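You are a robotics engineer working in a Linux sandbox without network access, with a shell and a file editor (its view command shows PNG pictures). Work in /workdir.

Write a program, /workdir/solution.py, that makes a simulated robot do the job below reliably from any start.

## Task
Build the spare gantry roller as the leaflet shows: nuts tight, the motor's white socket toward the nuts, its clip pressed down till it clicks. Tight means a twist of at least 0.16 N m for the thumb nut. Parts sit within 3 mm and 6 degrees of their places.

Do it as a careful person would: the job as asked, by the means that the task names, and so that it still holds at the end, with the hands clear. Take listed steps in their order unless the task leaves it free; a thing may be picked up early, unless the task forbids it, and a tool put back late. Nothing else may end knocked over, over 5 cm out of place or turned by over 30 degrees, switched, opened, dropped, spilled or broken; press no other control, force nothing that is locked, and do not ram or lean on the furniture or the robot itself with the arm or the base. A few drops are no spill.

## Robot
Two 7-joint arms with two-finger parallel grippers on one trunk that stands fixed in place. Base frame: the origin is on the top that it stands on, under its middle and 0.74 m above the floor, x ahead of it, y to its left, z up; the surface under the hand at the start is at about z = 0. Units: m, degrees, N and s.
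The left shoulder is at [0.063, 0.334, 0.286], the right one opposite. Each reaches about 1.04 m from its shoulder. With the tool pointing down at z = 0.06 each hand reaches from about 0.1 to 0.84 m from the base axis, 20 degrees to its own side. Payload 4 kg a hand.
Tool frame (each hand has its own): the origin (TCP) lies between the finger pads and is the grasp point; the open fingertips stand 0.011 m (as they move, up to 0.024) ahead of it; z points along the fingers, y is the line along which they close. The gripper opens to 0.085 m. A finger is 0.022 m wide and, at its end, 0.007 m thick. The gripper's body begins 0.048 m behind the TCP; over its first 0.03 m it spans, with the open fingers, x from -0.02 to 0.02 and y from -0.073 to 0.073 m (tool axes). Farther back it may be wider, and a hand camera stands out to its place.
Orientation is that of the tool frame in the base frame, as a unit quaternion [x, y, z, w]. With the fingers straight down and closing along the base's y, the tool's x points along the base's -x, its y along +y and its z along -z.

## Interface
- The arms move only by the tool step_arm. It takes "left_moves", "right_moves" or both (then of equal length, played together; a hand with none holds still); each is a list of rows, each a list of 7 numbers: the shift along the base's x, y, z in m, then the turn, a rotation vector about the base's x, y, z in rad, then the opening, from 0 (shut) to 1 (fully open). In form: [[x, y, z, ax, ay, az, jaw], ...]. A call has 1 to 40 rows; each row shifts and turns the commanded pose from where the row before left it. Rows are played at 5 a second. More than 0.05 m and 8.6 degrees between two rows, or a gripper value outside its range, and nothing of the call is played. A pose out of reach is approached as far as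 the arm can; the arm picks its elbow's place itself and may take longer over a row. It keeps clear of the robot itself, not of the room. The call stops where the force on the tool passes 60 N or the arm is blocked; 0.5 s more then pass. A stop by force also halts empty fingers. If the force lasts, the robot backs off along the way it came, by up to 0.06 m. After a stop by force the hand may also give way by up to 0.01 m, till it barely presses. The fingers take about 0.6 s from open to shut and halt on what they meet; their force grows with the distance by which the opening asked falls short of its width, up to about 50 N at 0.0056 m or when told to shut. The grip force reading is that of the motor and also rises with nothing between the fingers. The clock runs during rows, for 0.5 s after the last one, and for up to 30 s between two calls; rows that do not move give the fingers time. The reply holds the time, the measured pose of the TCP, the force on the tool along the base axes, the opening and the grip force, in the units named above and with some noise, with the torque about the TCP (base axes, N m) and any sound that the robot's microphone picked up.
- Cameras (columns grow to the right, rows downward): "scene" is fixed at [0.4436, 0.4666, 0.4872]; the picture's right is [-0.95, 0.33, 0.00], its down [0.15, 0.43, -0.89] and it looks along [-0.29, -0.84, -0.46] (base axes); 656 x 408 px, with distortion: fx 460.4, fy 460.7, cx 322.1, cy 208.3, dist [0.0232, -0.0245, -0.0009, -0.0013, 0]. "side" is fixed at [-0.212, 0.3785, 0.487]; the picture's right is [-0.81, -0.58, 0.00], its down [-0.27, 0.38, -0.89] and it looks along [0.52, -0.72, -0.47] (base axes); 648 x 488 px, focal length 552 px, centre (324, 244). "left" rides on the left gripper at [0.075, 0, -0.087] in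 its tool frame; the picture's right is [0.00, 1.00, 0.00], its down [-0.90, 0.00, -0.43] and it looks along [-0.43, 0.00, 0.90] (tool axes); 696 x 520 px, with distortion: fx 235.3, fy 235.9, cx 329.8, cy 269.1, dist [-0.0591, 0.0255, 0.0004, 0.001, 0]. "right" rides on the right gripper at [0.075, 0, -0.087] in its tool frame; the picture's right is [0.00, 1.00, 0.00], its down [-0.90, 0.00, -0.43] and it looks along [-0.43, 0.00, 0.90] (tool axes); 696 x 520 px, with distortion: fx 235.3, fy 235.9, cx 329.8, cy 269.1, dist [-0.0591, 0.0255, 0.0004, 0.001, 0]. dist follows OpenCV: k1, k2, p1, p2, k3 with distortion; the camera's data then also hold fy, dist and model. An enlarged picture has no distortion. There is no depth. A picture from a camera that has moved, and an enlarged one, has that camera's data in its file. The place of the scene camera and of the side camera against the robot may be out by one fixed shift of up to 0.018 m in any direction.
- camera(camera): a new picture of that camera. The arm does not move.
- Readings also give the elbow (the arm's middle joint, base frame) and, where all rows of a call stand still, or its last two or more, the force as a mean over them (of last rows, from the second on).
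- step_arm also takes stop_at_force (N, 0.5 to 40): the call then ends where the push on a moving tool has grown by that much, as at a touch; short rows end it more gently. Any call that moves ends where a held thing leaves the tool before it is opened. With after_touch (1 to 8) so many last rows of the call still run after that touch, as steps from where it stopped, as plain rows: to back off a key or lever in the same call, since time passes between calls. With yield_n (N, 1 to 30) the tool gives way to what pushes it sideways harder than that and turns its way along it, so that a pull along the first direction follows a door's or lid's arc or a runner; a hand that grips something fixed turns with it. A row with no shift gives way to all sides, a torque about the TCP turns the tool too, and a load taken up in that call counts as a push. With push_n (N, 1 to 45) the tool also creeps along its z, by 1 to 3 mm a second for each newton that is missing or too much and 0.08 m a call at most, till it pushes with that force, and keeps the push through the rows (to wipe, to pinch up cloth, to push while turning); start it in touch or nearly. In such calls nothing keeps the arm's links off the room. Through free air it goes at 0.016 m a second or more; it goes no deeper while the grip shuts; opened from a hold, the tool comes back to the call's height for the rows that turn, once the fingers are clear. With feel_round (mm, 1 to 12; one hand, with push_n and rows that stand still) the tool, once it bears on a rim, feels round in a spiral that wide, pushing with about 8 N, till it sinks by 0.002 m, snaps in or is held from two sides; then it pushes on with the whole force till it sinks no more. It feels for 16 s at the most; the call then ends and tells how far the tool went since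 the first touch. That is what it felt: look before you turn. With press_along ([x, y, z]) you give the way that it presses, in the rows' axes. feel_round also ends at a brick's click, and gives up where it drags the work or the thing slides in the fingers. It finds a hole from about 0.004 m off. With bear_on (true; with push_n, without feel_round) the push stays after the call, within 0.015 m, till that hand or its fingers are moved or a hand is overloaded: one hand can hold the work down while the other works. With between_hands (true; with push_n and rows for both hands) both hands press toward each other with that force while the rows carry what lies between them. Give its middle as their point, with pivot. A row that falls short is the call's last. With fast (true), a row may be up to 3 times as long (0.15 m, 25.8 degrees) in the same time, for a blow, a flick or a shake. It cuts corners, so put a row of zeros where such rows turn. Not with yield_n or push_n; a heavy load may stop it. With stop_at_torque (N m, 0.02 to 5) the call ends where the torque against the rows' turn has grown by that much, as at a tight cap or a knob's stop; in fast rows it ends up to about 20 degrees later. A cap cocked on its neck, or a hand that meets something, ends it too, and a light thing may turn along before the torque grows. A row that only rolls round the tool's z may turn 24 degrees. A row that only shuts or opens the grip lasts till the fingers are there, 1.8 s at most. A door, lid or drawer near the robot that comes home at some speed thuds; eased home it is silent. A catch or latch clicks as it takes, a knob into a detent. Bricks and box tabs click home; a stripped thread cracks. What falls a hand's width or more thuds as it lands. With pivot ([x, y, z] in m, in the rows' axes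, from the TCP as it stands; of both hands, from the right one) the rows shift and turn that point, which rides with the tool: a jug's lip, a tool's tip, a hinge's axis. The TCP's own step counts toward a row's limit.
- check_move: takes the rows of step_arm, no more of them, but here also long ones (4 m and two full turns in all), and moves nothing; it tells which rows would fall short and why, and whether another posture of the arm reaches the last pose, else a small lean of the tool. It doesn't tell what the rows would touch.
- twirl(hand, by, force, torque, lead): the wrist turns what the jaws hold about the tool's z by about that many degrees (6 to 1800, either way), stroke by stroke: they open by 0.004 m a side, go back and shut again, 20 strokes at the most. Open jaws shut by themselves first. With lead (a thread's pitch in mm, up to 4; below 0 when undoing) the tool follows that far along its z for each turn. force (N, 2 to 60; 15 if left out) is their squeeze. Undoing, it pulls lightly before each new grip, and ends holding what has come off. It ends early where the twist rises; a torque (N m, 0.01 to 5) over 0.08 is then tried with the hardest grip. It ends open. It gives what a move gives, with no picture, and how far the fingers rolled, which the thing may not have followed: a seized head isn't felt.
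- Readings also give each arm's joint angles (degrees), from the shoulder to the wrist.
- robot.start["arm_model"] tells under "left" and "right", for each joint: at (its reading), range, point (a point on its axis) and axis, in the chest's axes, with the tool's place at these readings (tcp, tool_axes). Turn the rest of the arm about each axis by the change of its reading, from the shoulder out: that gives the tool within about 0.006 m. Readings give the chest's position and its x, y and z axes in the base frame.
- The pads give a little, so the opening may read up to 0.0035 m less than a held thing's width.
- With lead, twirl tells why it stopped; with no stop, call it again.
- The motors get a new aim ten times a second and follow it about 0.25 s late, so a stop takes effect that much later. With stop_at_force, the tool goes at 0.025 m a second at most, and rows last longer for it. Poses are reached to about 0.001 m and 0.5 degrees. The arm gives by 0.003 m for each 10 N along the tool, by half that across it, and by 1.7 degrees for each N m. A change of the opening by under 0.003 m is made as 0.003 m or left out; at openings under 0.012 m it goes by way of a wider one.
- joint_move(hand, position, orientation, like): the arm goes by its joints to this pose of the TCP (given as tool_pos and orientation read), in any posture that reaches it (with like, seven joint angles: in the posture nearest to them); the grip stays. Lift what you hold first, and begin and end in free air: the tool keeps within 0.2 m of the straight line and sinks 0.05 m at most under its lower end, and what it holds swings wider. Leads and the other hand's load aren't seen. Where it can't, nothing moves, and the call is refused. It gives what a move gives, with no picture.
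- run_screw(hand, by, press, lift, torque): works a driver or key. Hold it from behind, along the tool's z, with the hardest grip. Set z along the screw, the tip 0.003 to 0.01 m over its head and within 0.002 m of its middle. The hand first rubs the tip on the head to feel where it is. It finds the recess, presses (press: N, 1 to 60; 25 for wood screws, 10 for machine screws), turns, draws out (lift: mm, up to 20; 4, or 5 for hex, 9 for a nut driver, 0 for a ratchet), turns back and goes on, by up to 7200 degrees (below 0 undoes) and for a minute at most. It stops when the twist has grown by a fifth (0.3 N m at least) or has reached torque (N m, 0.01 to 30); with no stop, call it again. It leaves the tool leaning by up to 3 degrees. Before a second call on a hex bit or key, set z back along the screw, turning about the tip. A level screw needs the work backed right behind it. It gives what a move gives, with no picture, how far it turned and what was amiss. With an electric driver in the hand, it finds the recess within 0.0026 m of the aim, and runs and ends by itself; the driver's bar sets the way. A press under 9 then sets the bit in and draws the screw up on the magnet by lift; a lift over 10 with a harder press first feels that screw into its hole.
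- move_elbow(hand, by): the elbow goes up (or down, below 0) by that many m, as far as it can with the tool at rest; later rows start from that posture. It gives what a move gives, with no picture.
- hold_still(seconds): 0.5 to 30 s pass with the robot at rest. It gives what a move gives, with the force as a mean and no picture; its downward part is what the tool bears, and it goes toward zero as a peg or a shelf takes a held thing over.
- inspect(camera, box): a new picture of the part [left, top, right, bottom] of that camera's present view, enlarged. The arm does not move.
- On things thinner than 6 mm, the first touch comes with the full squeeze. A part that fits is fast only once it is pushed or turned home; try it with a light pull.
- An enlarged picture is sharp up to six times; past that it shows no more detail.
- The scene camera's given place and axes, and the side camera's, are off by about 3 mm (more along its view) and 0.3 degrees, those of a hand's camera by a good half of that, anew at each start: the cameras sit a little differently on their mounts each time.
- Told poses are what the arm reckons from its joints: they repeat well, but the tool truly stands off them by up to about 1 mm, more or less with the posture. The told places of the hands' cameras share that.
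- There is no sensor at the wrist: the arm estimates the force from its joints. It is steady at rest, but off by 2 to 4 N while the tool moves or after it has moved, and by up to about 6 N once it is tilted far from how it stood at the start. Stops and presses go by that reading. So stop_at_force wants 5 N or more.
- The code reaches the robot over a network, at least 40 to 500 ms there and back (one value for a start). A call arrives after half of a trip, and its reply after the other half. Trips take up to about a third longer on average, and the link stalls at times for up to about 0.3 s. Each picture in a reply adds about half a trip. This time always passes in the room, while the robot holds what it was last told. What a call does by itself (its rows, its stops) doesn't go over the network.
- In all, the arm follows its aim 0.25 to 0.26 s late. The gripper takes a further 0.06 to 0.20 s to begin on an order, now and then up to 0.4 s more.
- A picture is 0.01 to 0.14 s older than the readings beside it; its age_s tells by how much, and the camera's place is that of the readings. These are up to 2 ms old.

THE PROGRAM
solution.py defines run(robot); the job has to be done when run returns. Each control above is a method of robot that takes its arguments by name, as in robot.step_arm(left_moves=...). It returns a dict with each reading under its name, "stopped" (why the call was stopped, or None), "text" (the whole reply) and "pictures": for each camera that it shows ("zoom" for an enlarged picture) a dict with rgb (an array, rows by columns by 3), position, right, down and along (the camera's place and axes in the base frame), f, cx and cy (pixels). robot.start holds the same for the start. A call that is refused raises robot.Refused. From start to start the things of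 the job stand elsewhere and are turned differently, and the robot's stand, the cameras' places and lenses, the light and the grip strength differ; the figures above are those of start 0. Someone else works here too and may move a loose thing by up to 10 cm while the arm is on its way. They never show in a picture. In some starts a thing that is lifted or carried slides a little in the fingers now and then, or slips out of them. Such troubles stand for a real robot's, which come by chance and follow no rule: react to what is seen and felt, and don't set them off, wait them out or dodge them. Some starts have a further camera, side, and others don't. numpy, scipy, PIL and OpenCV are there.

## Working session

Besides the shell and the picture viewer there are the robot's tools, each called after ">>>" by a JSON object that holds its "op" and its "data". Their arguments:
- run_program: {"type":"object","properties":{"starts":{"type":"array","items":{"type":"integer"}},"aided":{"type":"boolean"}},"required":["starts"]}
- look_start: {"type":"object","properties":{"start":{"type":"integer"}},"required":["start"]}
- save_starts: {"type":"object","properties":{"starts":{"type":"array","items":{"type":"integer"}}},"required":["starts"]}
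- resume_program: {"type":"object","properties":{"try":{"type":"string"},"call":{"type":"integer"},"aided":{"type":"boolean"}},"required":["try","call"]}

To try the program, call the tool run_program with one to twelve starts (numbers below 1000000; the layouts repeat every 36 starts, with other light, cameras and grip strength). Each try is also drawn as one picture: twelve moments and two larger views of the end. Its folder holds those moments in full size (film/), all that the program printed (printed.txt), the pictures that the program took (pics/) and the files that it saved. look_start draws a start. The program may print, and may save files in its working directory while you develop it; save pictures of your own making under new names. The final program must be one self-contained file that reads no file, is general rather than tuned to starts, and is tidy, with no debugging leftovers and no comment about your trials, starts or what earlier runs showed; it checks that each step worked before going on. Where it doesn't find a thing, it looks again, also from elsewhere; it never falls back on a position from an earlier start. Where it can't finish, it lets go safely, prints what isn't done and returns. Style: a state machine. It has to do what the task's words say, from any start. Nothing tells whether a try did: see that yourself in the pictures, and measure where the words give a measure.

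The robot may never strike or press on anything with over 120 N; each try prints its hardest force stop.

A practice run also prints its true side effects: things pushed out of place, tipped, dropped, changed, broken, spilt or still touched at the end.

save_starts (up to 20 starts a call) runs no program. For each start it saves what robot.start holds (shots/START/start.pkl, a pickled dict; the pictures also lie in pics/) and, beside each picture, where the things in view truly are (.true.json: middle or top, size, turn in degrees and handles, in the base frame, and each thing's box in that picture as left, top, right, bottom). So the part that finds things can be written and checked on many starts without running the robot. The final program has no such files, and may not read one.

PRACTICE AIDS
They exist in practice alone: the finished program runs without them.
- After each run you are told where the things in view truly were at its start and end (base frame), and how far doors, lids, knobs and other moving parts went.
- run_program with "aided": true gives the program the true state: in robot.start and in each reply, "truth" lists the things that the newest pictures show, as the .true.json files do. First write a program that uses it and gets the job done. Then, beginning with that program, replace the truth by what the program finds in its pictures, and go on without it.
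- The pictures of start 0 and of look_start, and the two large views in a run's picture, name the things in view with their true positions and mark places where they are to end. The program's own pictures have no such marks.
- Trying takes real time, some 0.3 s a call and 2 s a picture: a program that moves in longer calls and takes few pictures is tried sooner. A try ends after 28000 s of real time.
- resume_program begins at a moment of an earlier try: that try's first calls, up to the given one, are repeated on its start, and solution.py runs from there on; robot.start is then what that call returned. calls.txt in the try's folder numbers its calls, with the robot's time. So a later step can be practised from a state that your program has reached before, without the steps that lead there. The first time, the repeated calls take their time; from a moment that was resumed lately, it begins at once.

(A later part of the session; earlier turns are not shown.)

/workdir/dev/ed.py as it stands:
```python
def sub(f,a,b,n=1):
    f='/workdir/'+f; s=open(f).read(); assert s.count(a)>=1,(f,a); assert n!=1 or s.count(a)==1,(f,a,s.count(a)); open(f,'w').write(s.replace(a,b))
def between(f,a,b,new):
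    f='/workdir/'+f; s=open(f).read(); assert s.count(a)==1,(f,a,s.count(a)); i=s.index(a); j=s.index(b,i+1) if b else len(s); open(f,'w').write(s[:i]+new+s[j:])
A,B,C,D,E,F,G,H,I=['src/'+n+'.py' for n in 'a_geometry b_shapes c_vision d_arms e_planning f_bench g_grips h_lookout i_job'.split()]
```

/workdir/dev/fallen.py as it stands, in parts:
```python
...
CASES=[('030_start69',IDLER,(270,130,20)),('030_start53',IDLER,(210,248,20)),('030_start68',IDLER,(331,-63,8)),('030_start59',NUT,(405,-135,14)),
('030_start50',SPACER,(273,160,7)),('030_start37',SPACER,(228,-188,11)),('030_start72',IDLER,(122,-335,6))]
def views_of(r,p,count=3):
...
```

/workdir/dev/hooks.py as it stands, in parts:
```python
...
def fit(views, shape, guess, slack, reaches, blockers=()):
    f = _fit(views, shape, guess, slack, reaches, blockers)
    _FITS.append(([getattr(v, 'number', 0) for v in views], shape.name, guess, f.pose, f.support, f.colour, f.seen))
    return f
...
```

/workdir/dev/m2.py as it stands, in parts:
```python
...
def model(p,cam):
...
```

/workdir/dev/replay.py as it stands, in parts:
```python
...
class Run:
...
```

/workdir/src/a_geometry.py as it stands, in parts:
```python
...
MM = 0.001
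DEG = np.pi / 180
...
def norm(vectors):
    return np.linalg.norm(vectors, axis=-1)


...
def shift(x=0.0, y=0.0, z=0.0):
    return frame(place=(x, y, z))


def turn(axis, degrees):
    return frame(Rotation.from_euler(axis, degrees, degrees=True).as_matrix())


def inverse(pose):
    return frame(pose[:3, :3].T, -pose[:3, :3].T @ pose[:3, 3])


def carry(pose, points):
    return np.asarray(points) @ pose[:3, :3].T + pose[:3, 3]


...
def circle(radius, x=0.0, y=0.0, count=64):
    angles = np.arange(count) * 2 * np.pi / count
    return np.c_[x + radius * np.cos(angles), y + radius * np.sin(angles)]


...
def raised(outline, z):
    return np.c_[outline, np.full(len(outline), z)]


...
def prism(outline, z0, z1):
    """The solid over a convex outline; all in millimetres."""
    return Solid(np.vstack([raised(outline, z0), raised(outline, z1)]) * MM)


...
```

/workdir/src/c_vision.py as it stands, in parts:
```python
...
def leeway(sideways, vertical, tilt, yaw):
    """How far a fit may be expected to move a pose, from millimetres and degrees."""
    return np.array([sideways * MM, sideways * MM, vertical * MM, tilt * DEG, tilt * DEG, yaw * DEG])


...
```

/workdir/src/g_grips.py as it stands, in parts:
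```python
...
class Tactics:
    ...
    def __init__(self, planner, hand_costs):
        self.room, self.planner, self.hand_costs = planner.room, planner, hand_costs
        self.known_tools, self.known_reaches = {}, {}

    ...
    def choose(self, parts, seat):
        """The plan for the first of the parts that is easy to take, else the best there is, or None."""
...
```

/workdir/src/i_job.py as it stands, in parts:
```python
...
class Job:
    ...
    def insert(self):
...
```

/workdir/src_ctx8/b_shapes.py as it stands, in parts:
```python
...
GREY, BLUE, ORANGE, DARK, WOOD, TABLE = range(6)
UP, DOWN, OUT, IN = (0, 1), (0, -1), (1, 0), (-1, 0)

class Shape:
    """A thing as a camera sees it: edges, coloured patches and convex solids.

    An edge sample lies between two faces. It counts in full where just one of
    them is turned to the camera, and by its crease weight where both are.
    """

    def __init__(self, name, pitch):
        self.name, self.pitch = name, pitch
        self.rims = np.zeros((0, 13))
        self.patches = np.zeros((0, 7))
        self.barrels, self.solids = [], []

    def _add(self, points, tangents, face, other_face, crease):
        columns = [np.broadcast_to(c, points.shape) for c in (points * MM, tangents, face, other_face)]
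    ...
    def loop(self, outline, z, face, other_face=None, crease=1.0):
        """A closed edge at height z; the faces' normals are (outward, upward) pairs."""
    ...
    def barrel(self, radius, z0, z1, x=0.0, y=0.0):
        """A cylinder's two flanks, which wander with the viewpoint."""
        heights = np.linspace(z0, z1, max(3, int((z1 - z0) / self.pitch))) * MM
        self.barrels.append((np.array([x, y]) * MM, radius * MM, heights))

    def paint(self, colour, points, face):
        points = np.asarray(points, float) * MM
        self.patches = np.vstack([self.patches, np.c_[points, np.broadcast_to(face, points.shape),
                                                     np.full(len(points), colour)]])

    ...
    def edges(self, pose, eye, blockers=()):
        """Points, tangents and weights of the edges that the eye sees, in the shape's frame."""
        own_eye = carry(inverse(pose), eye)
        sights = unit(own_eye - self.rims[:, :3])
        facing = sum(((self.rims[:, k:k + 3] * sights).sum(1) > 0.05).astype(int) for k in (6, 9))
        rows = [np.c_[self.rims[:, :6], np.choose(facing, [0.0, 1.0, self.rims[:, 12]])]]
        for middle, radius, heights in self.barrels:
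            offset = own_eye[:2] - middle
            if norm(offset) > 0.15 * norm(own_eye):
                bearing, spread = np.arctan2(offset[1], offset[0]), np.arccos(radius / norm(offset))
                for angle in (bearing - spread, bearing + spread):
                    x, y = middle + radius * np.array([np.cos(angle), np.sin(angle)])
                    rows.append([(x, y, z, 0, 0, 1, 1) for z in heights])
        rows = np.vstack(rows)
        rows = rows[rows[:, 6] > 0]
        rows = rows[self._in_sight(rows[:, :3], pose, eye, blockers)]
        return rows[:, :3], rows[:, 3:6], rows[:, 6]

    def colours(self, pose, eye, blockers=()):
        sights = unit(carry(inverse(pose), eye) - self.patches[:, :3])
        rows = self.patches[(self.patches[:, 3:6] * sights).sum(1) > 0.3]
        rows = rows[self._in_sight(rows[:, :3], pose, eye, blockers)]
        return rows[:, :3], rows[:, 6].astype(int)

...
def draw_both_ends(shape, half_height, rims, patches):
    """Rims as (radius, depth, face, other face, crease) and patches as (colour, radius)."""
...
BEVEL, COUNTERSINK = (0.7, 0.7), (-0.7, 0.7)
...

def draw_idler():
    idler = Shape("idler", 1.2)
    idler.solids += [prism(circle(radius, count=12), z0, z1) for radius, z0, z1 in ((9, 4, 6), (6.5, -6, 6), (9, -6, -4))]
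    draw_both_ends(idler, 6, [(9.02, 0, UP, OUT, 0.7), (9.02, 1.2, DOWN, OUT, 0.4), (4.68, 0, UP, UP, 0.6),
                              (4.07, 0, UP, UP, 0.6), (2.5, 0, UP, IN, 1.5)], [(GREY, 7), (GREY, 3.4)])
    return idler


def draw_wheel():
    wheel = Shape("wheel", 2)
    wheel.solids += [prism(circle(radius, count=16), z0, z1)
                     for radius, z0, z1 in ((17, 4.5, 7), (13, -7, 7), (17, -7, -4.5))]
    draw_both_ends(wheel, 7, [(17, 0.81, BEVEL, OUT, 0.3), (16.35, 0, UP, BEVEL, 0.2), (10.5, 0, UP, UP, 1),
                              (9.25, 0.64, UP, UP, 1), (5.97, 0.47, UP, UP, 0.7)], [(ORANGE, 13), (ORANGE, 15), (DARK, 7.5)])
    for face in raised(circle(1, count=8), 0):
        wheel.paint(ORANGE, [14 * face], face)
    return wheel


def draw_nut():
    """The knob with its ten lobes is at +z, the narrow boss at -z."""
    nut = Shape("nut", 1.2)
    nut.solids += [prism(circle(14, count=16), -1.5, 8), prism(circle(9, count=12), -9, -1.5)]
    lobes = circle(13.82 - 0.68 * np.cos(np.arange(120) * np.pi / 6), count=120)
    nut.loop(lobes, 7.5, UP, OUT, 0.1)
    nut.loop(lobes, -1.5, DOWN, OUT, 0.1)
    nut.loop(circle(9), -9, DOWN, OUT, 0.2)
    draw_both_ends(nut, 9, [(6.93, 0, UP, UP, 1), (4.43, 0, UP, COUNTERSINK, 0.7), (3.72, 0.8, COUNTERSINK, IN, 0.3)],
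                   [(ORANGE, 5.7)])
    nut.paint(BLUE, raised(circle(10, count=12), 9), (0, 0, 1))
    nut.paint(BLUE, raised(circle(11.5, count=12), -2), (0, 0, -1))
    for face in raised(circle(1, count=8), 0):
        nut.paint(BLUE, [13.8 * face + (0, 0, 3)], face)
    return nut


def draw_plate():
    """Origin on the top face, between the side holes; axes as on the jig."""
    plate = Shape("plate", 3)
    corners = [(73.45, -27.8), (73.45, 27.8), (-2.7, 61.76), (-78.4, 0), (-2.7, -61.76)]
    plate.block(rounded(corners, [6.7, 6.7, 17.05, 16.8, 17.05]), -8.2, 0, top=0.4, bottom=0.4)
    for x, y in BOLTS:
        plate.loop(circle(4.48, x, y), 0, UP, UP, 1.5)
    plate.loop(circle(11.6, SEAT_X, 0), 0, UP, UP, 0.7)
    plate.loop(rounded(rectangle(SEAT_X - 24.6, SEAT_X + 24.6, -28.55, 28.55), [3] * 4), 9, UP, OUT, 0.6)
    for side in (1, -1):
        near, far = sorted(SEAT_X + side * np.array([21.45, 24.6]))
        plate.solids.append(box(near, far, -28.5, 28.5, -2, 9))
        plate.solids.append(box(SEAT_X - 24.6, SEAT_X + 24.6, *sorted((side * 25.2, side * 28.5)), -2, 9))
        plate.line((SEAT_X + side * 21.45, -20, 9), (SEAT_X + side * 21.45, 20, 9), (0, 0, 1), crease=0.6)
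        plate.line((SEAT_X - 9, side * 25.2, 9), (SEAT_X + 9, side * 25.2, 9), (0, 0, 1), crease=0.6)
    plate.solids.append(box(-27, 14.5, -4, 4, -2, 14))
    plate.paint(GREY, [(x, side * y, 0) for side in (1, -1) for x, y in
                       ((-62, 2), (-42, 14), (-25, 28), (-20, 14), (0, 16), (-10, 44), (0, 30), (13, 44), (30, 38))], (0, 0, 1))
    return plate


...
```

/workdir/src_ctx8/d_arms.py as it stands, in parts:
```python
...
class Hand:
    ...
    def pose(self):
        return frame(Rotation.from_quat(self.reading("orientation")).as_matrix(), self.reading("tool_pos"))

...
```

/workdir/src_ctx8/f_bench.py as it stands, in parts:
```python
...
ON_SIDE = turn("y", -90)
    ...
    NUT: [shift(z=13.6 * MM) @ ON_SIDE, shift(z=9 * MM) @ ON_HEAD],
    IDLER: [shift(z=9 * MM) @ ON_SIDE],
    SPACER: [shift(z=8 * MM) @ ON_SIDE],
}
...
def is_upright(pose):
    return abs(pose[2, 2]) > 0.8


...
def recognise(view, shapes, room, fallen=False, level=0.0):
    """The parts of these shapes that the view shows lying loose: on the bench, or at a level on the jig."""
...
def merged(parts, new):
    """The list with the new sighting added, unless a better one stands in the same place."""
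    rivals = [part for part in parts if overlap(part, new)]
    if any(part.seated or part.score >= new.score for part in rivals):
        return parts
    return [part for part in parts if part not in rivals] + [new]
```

View /workdir/view/a.png

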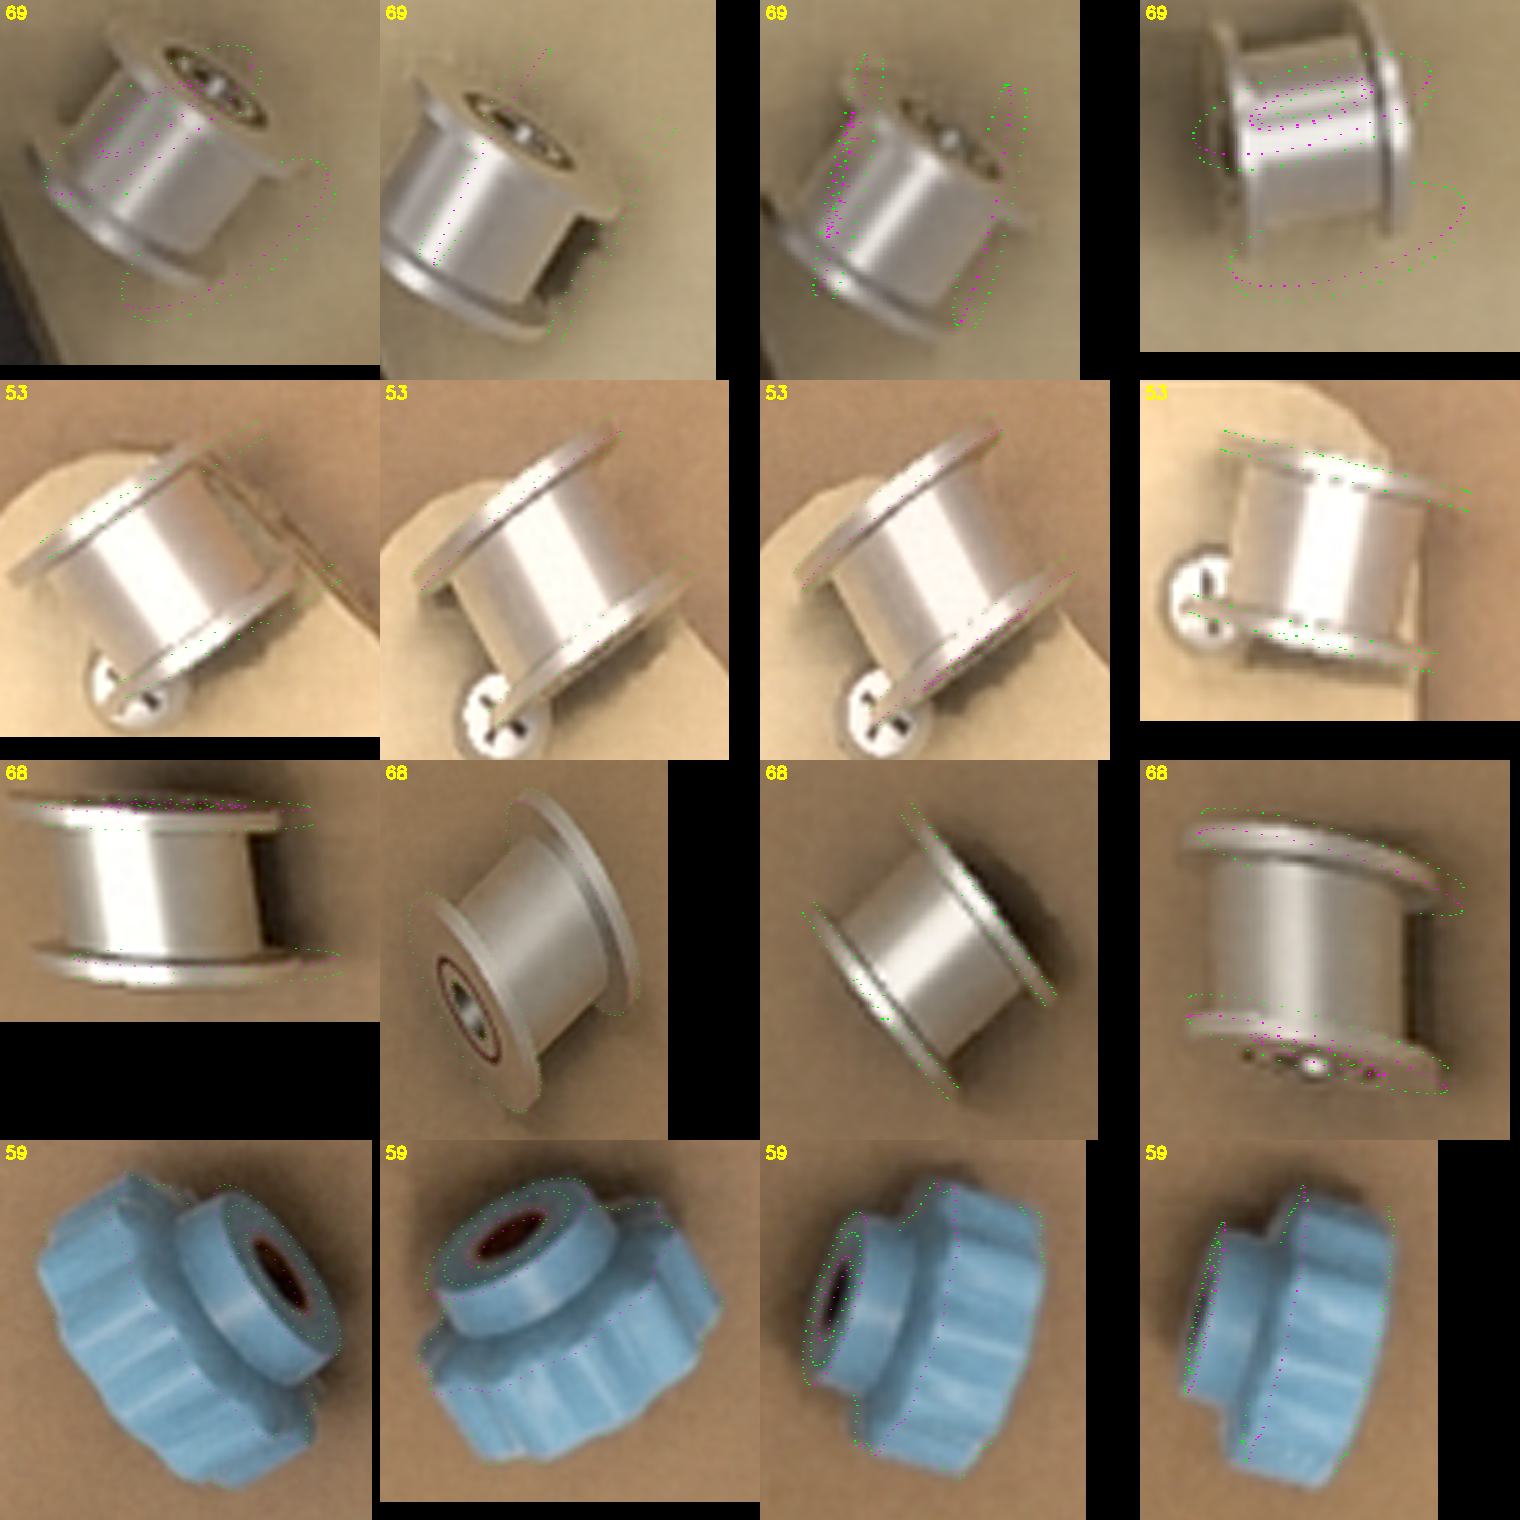

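```bash
cd /workdir && cat > /tmp/t3.py <<'X'
import sys; sys.path.insert(0,'/workdir/dev')
from fallen import *
def nut_model(lo=-1.5,hi=7.5,boss=9,hole=3.9,R=13.82,end=-9,fl=14.2):
    nut = Shape("nut", 1.2)
    nut.solids += [prism(circle(14, count=16), lo, 8), prism(circle(boss, count=12), -9, lo)]
    lobes = circle(R - 0.68 * np.cos(np.arange(120) * np.pi / 6), count=120)
    nut.loop(lobes, hi, UP, OUT, 0.1); nut.loop(lobes, lo, DOWN, OUT, 0.4)
    nut.loop(circle(boss), end, DOWN, OUT, 0.4); nut.loop(circle(hole), -9, DOWN, IN, 1)
    nut.barrel(fl, lo+1, hi-1); nut.barrel(boss, end+.5, lo-1)
    return nut
def idler_model(b=6.1,t=1.2,R=9.02,h=6):
    idler = Shape("idler", 1.2)
    idler.solids += [prism(circle(radius, count=12), z0, z1) for radius, z0, z1 in ((9, 4, 6), (6.5, -6, 6), (9, -6, -4))]
    draw_both_ends(idler, h, [(R, 0, UP, OUT, 0.7), (R, t, DOWN, OUT, 0.4), (4.68, 0, UP, UP, 0.6),(4.07, 0, UP, UP, 0.6), (2.5, 0, UP, IN, 1.5)], [(GREY, 7), (GREY, 3.4)])
    idler.barrel(b,-4,4)
    return idler
def tune(model,params,data,steps):
    def score(p):
        sh=model(**p); return np.mean([fit([v],sh,pose,leeway(2,.5,.6,4),(1.5,1,.7)).support for v,pose in data])
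    best=score(params); print(params,best)
    for _ in range(2):
        for k in params:
            for d in steps:
                q=dict(params); q[k]=round(q[k]+d,2); s=score(q)
                if s>best+.002: best,params=s,q
    print(params,best)
r=Run('030_start59'); p=np.array((404.3,-135,13.8))*MM
data=[(v,shift(*p)@turn('z',121)@ON_SIDE) for v in views_of(r,p,14)]
tune(nut_model,dict(lo=-2.5,hi=7.5,boss=9,hole=3.9,R=13.82,end=-9,fl=14.2),data,(.6,-.6,.25,-.25))
data=[]
for run,p,y in (('030_start53',(210.2,248.6,20.3),-11.5),('030_start68',(330.2,-62.9,8.3),176),('030_start69',(270,130,20.3),-81)):
    r=Run(run); p=np.array(p)*MM; data+=[(v,shift(*p)@turn('z',y)@ON_SIDE) for v in views_of(r,p,6)]
tune(idler_model,dict(b=6.1,t=1.2,R=9.02,h=6),data,(.4,-.4,.15,-.15))
X
time python /tmp/t3.py
```

```text
{'lo': -2.5, 'hi': 7.5, 'boss': 9, 'hole': 3.9, 'R': 13.82, 'end': -9, 'fl': 14.2} 0.23998738670502
{'lo': -3.35, 'hi': 7.5, 'boss': 9.85, 'hole': 3.3, 'R': 12.97, 'end': -9.25, 'fl': 14.2} 0.27282563932899917
{'b': 6.1, 't': 1.2, 'R': 9.02, 'h': 6} 0.4387961863249516
{'b': 6.5, 't': 1.2, 'R': 8.62, 'h': 6} 0.4594901593586985
real	0m13.913s
user	0m13.001s
sys	0m0.203s
```

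```bash
cd /workdir && python - <<'X'
s=open('/tmp/t3.py').read()
s=s[:s.index("r=Run('030_start59')")]+'''
def case(run,sh,p,n):
    r=Run(run); p=np.array(p)*MM; vs=views_of(r,p,n)
    sc=[np.mean([fit([v],sh,shift(*p)@turn('z',y)@ON_SIDE,leeway(1.5,.5,.6,4),(1.5,1,.7)).support for v in vs]) for y in range(0,360,10)]
    y=10*int(np.argmax(sc)); f=fit(vs,sh,shift(*p)@turn('z',y)@ON_SIDE,leeway(1.5,1,2,6),(1.5,1,.7)); print(run,y,max(sc),f.pose[:3,3]*1e3,f.pose[:3,2],np.arctan2(-f.pose[1,2],-f.pose[0,2])/DEG)
    return [(v,f.pose) for v in vs]
data=case('030_start59',nut_model(),(404.3,-135,13.8),10)
tune(nut_model,dict(lo=-2.5,hi=7.5,boss=9,hole=3.9,R=13.82,end=-9,fl=14.2),data,(.6,-.6,.25,-.25))
data=[]
for run,p in (('030_start53',(210.2,248.6,20.3)),('030_start68',(330.2,-62.9,8.3)),('030_start69',(270,130,20.3))): data+=case(run,idler_model(),p,6)
tune(idler_model,dict(b=6.1,t=1.2,R=9.02,h=6),data,(.4,-.4,.15,-.15))
'''
open('/tmp/t3.py','w').write(s)
X
time python /tmp/t3.py
```

```text
030_start59 300 0.46862935436901443 [ 404.1805 -134.9219   13.6375] [-0.4877  0.873   0.0027] -60.8073858359726
{'lo': -2.5, 'hi': 7.5, 'boss': 9, 'hole': 3.9, 'R': 13.82, 'end': -9, 'fl': 14.2} 0.5521189482994262
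{'lo': -2.75, 'hi': 7.5, 'boss': 8.65, 'hole': 3.3, 'R': 13.57, 'end': -9.25, 'fl': 14.45} 0.6068667934962859
030_start53 350 0.43962821553148657 [210.4718 248.3342  22.0975] [-0.9775  0.2111  0.0032] -12.184059119255831
030_start68 170 0.5074117143816274 [329.9752 -62.8822   8.3186] [ 0.9965 -0.0811 -0.0193] 175.34823335072002
030_start69 280 0.36987777623578366 [269.7656 129.2524  20.2231] [-0.1671  0.9858  0.0189] -80.3808283274843
{'b': 6.1, 't': 1.2, 'R': 9.02, 'h': 6} 0.45608589039303354
{'b': 6.5, 't': 1.2, 'R': 8.62, 'h': 6} 0.4820800473549631
real	0m19.502s
user	0m18.290s
sys	0m0.164s
```

```bash
cd /workdir && cat > /tmp/e3.py <<'X'
import sys; sys.path.insert(0,'/workdir/dev')
from ed import *
between(B,"def draw_idler():","def draw_wheel():",'''def draw_idler():
    idler = Shape("idler", 1.2, shiny=True)
    idler.solids += [prism(circle(radius, count=12), z0, z1) for radius, z0, z1 in ((9, 4, 6), (6.5, -6, 6), (9, -6, -4))]
    draw_both_ends(idler, 6, [(9.02, 0, UP, OUT, 0.7), (9.02, 1.2, DOWN, OUT, 0.4), (4.68, 0, UP, UP, 0.6),
                              (4.07, 0, UP, UP, 0.6), (2.5, 0, UP, IN, 1.5)], [(GREY, 7), (GREY, 3.4)])
    idler.barrel(6.4, -4, 4)
    for face in raised(circle(1, count=16), 0):
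        idler.paint(GREY, [6.4 * face + (0, 0, z) for z in (-3, 0, 3)], face)
    return idler


''')
between(B,"def draw_nut():","def draw_plate():",'''def draw_nut():
    """The knob with its ten lobes is at +z, the narrow boss at -z."""
    nut = Shape("nut", 1.2)
    nut.solids += [prism(circle(14, count=16), -2.7, 8), prism(circle(8.7, count=12), -9, -2.7)]
    lobes = circle(13.82 - 0.68 * np.cos(np.arange(120) * np.pi / 6), count=120)
    nut.loop(lobes, 7.5, UP, OUT, 0.1)
    nut.loop(lobes, -2.7, DOWN, OUT, 0.3)
    nut.loop(circle(6.93), 9, UP)
    nut.loop(circle(4.43), 9, UP, COUNTERSINK, 0.7)
    nut.loop(circle(3.72), 8.2, COUNTERSINK, IN, 0.3)
    nut.loop(circle(8.7), -9, DOWN, OUT, 0.4)
    nut.loop(circle(3.5), -9, DOWN, IN)
    nut.barrel(14.3, -1.5, 6.5)
    nut.barrel(8.7, -8.5, -4)
    nut.paint(ORANGE, raised(circle(5.7, count=10), 9), (0, 0, 1))
    nut.paint(BLUE, raised(circle(10, count=12), 9), (0, 0, 1))
    nut.paint(BLUE, np.vstack([raised(circle(11.5, count=12), -3), raised(circle(6.3, count=8), -9)]), (0, 0, -1))
    for face in raised(circle(1, count=12), 0):
        nut.paint(BLUE, [13.8 * face + (0, 0, 3), 8.7 * face - (0, 0, 6)], face)
    return nut


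''')
sub(B,"""    def __init__(self, name, pitch):
        self.name, self.pitch = name, pitch
""","""    def __init__(self, name, pitch, shiny=False):
        self.name, self.pitch, self.shiny = name, pitch, shiny
""")
sub(B,"""    them is turned to the camera, and by its crease weight where both are.
""","""    them is turned to the camera, and by its crease weight where both are.
    The faces of a shiny thing hardly show where they mirror the bench.
""")
between(B,"        facing = sum(((self.rims","        for middle, radius, heights in self.barrels:","""        faces = np.stack([self.rims[:, 6:9], self.rims[:, 9:12]])
        facing = (faces * sights).sum(2) > 0.05
        weights = np.choose(facing.sum(0), [0.0, 1.0, self.rims[:, 12]])
        if self.shiny:
            weights *= np.where((facing & ~mirrors_bench(pose, faces, sights)).any(0), 1, 0.2)
        rows = [np.c_[self.rims[:, :6], weights]]
""")
sub(B,"rows.append([(x, y, z, 0, 0, 1, 1) for z in heights])","rows.append([(x, y, z, 0, 0, 1, 0.4 if self.shiny else 1) for z in heights])")
sub(B,"""        rows = self.patches[(self.patches[:, 3:6] * sights).sum(1) > 0.3]
""","""        faces = self.patches[:, 3:6]
        rows = self.patches[((faces * sights).sum(1) > 0.3) & ~(self.shiny & mirrors_bench(pose, faces, sights))]
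""")
sub(B,"""class Shape:
""","""def mirrors_bench(pose, faces, sights):
    return (2 * (faces * sights).sum(-1, keepdims=True) * faces - sights) @ pose[2, :3] < 0


class Shape:
""")
sub(F,"IDLER: [shift(z=9 * MM) @ ON_SIDE]","IDLER: [shift(z=8.4 * MM) @ ON_SIDE]")
sub(F,"SPACER: [shift(z=8 * MM) @ ON_SIDE]","SPACER: [shift(z=7.5 * MM) @ ON_SIDE]")
X
python /tmp/e3.py && cat > dev/evalf.py <<'X'
"""scores of fallen parts and of ghosts in seek pictures"""
from fallen import *
def evaluate(run,sh,p,count=8):
    r=Run(run); p=np.array(p)*MM; out=[]; gh=[]
    for v in views_of(r,p,count):
        room=r.room(v.number); room.parts=[q for q in room.parts if q.seated or q.shape is not sh]
        parts=[]
        for level in (0,.014):
            for q in recognise(v,[sh],room,True,level): parts=merged(parts,q)
        true=[q for q in parts if norm((q.pose[:3,3]-p)[:2])<.006]
        out.append('%.2f%s(%.0f)'%(true[0].score,'L' if not is_upright(true[0].pose) else 'U',norm(true[0].pose[:3,3]-p)*1e3) if true else '-')
        gh+=['%.2f@%d,%d'%(q.score,*(carry(inverse(room.jig),q.pose[:3,3])*1e3)[:2]) for q in parts if q not in true and q.score<.62]
    print(run,sh.name,' '.join(out),'| ghosts',' '.join(gh),flush=True)
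if __name__=='__main__':
    for c in CASES: evaluate(*c)
X
time python dev/evalf.py
```

```text
030_start69 idler - - - - - - - - | ghosts 0.50@9,38
030_start53 idler - - - - - - - - | ghosts 0.48@-52,14 0.42@-46,19
030_start68 idler 0.61L(1) - - - - 0.61L(1) - - | ghosts 0.41@62,26
030_start59 nut 0.55L(0) 0.54L(1) - - 0.41L(2) - - 0.54L(1) | ghosts 
030_start50 spacer 0.42L(1) - - 0.51L(1) 0.49L(1) 0.65L(1) - 0.60L(1) | ghosts 0.54@98,-81 0.41@193,72 0.43@193,-34 0.44@193,55 0.42@192,-50 0.40@190,-22 0.56@194,124 0.56@193,10 0.59@193,27
030_start37 spacer 0.58L(3) 0.60L(3) 0.59L(3) - 0.66L(3) 0.63L(1) 0.63L(1) 0.59L(4) | ghosts 0.41@40,-38 0.61@-77,-13 0.48@-86,-19 0.49@-30,-155 0.43@-29,-166 0.40@-30,-180 0.43@-29,-200 0.41@-30,-190 0.59@56,-160 0.61@56,-179
030_start72 idler 0.83U(1) 0.84U(0) 0.81U(1) 0.86U(0) 0.76U(1) 0.87U(0) 0.81U(1) 0.75U(1) | ghosts 0.40@-50,16 0.46@-42,-9
real	0m59.695s
user	1m11.400s
sys	0m1.773s
```

```bash
cd /workdir; ls; wc -l src/*; cat build.sh
```

```text
__pycache__
build.sh
dev
pics
resume.sh
runs
shots
solution.py
src
src_ctx6
src_ctx8
start0
view
   163 src/a_geometry.py
   293 src/b_shapes.py
   241 src/c_vision.py
   286 src/d_arms.py
   270 src/e_planning.py
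   199 src/f_bench.py
   247 src/g_grips.py
   171 src/h_lookout.py
   422 src/i_job.py
  2292 total
#!/bin/bash
cd /workdir
if [ "$1" = final ]; then cat src/[a-z]_*.py > solution.py; else cat src/[a-z]_*.py dev/hooks.py $1 > solution.py; fi
python -m py_compile solution.py && wc -l solution.py
```

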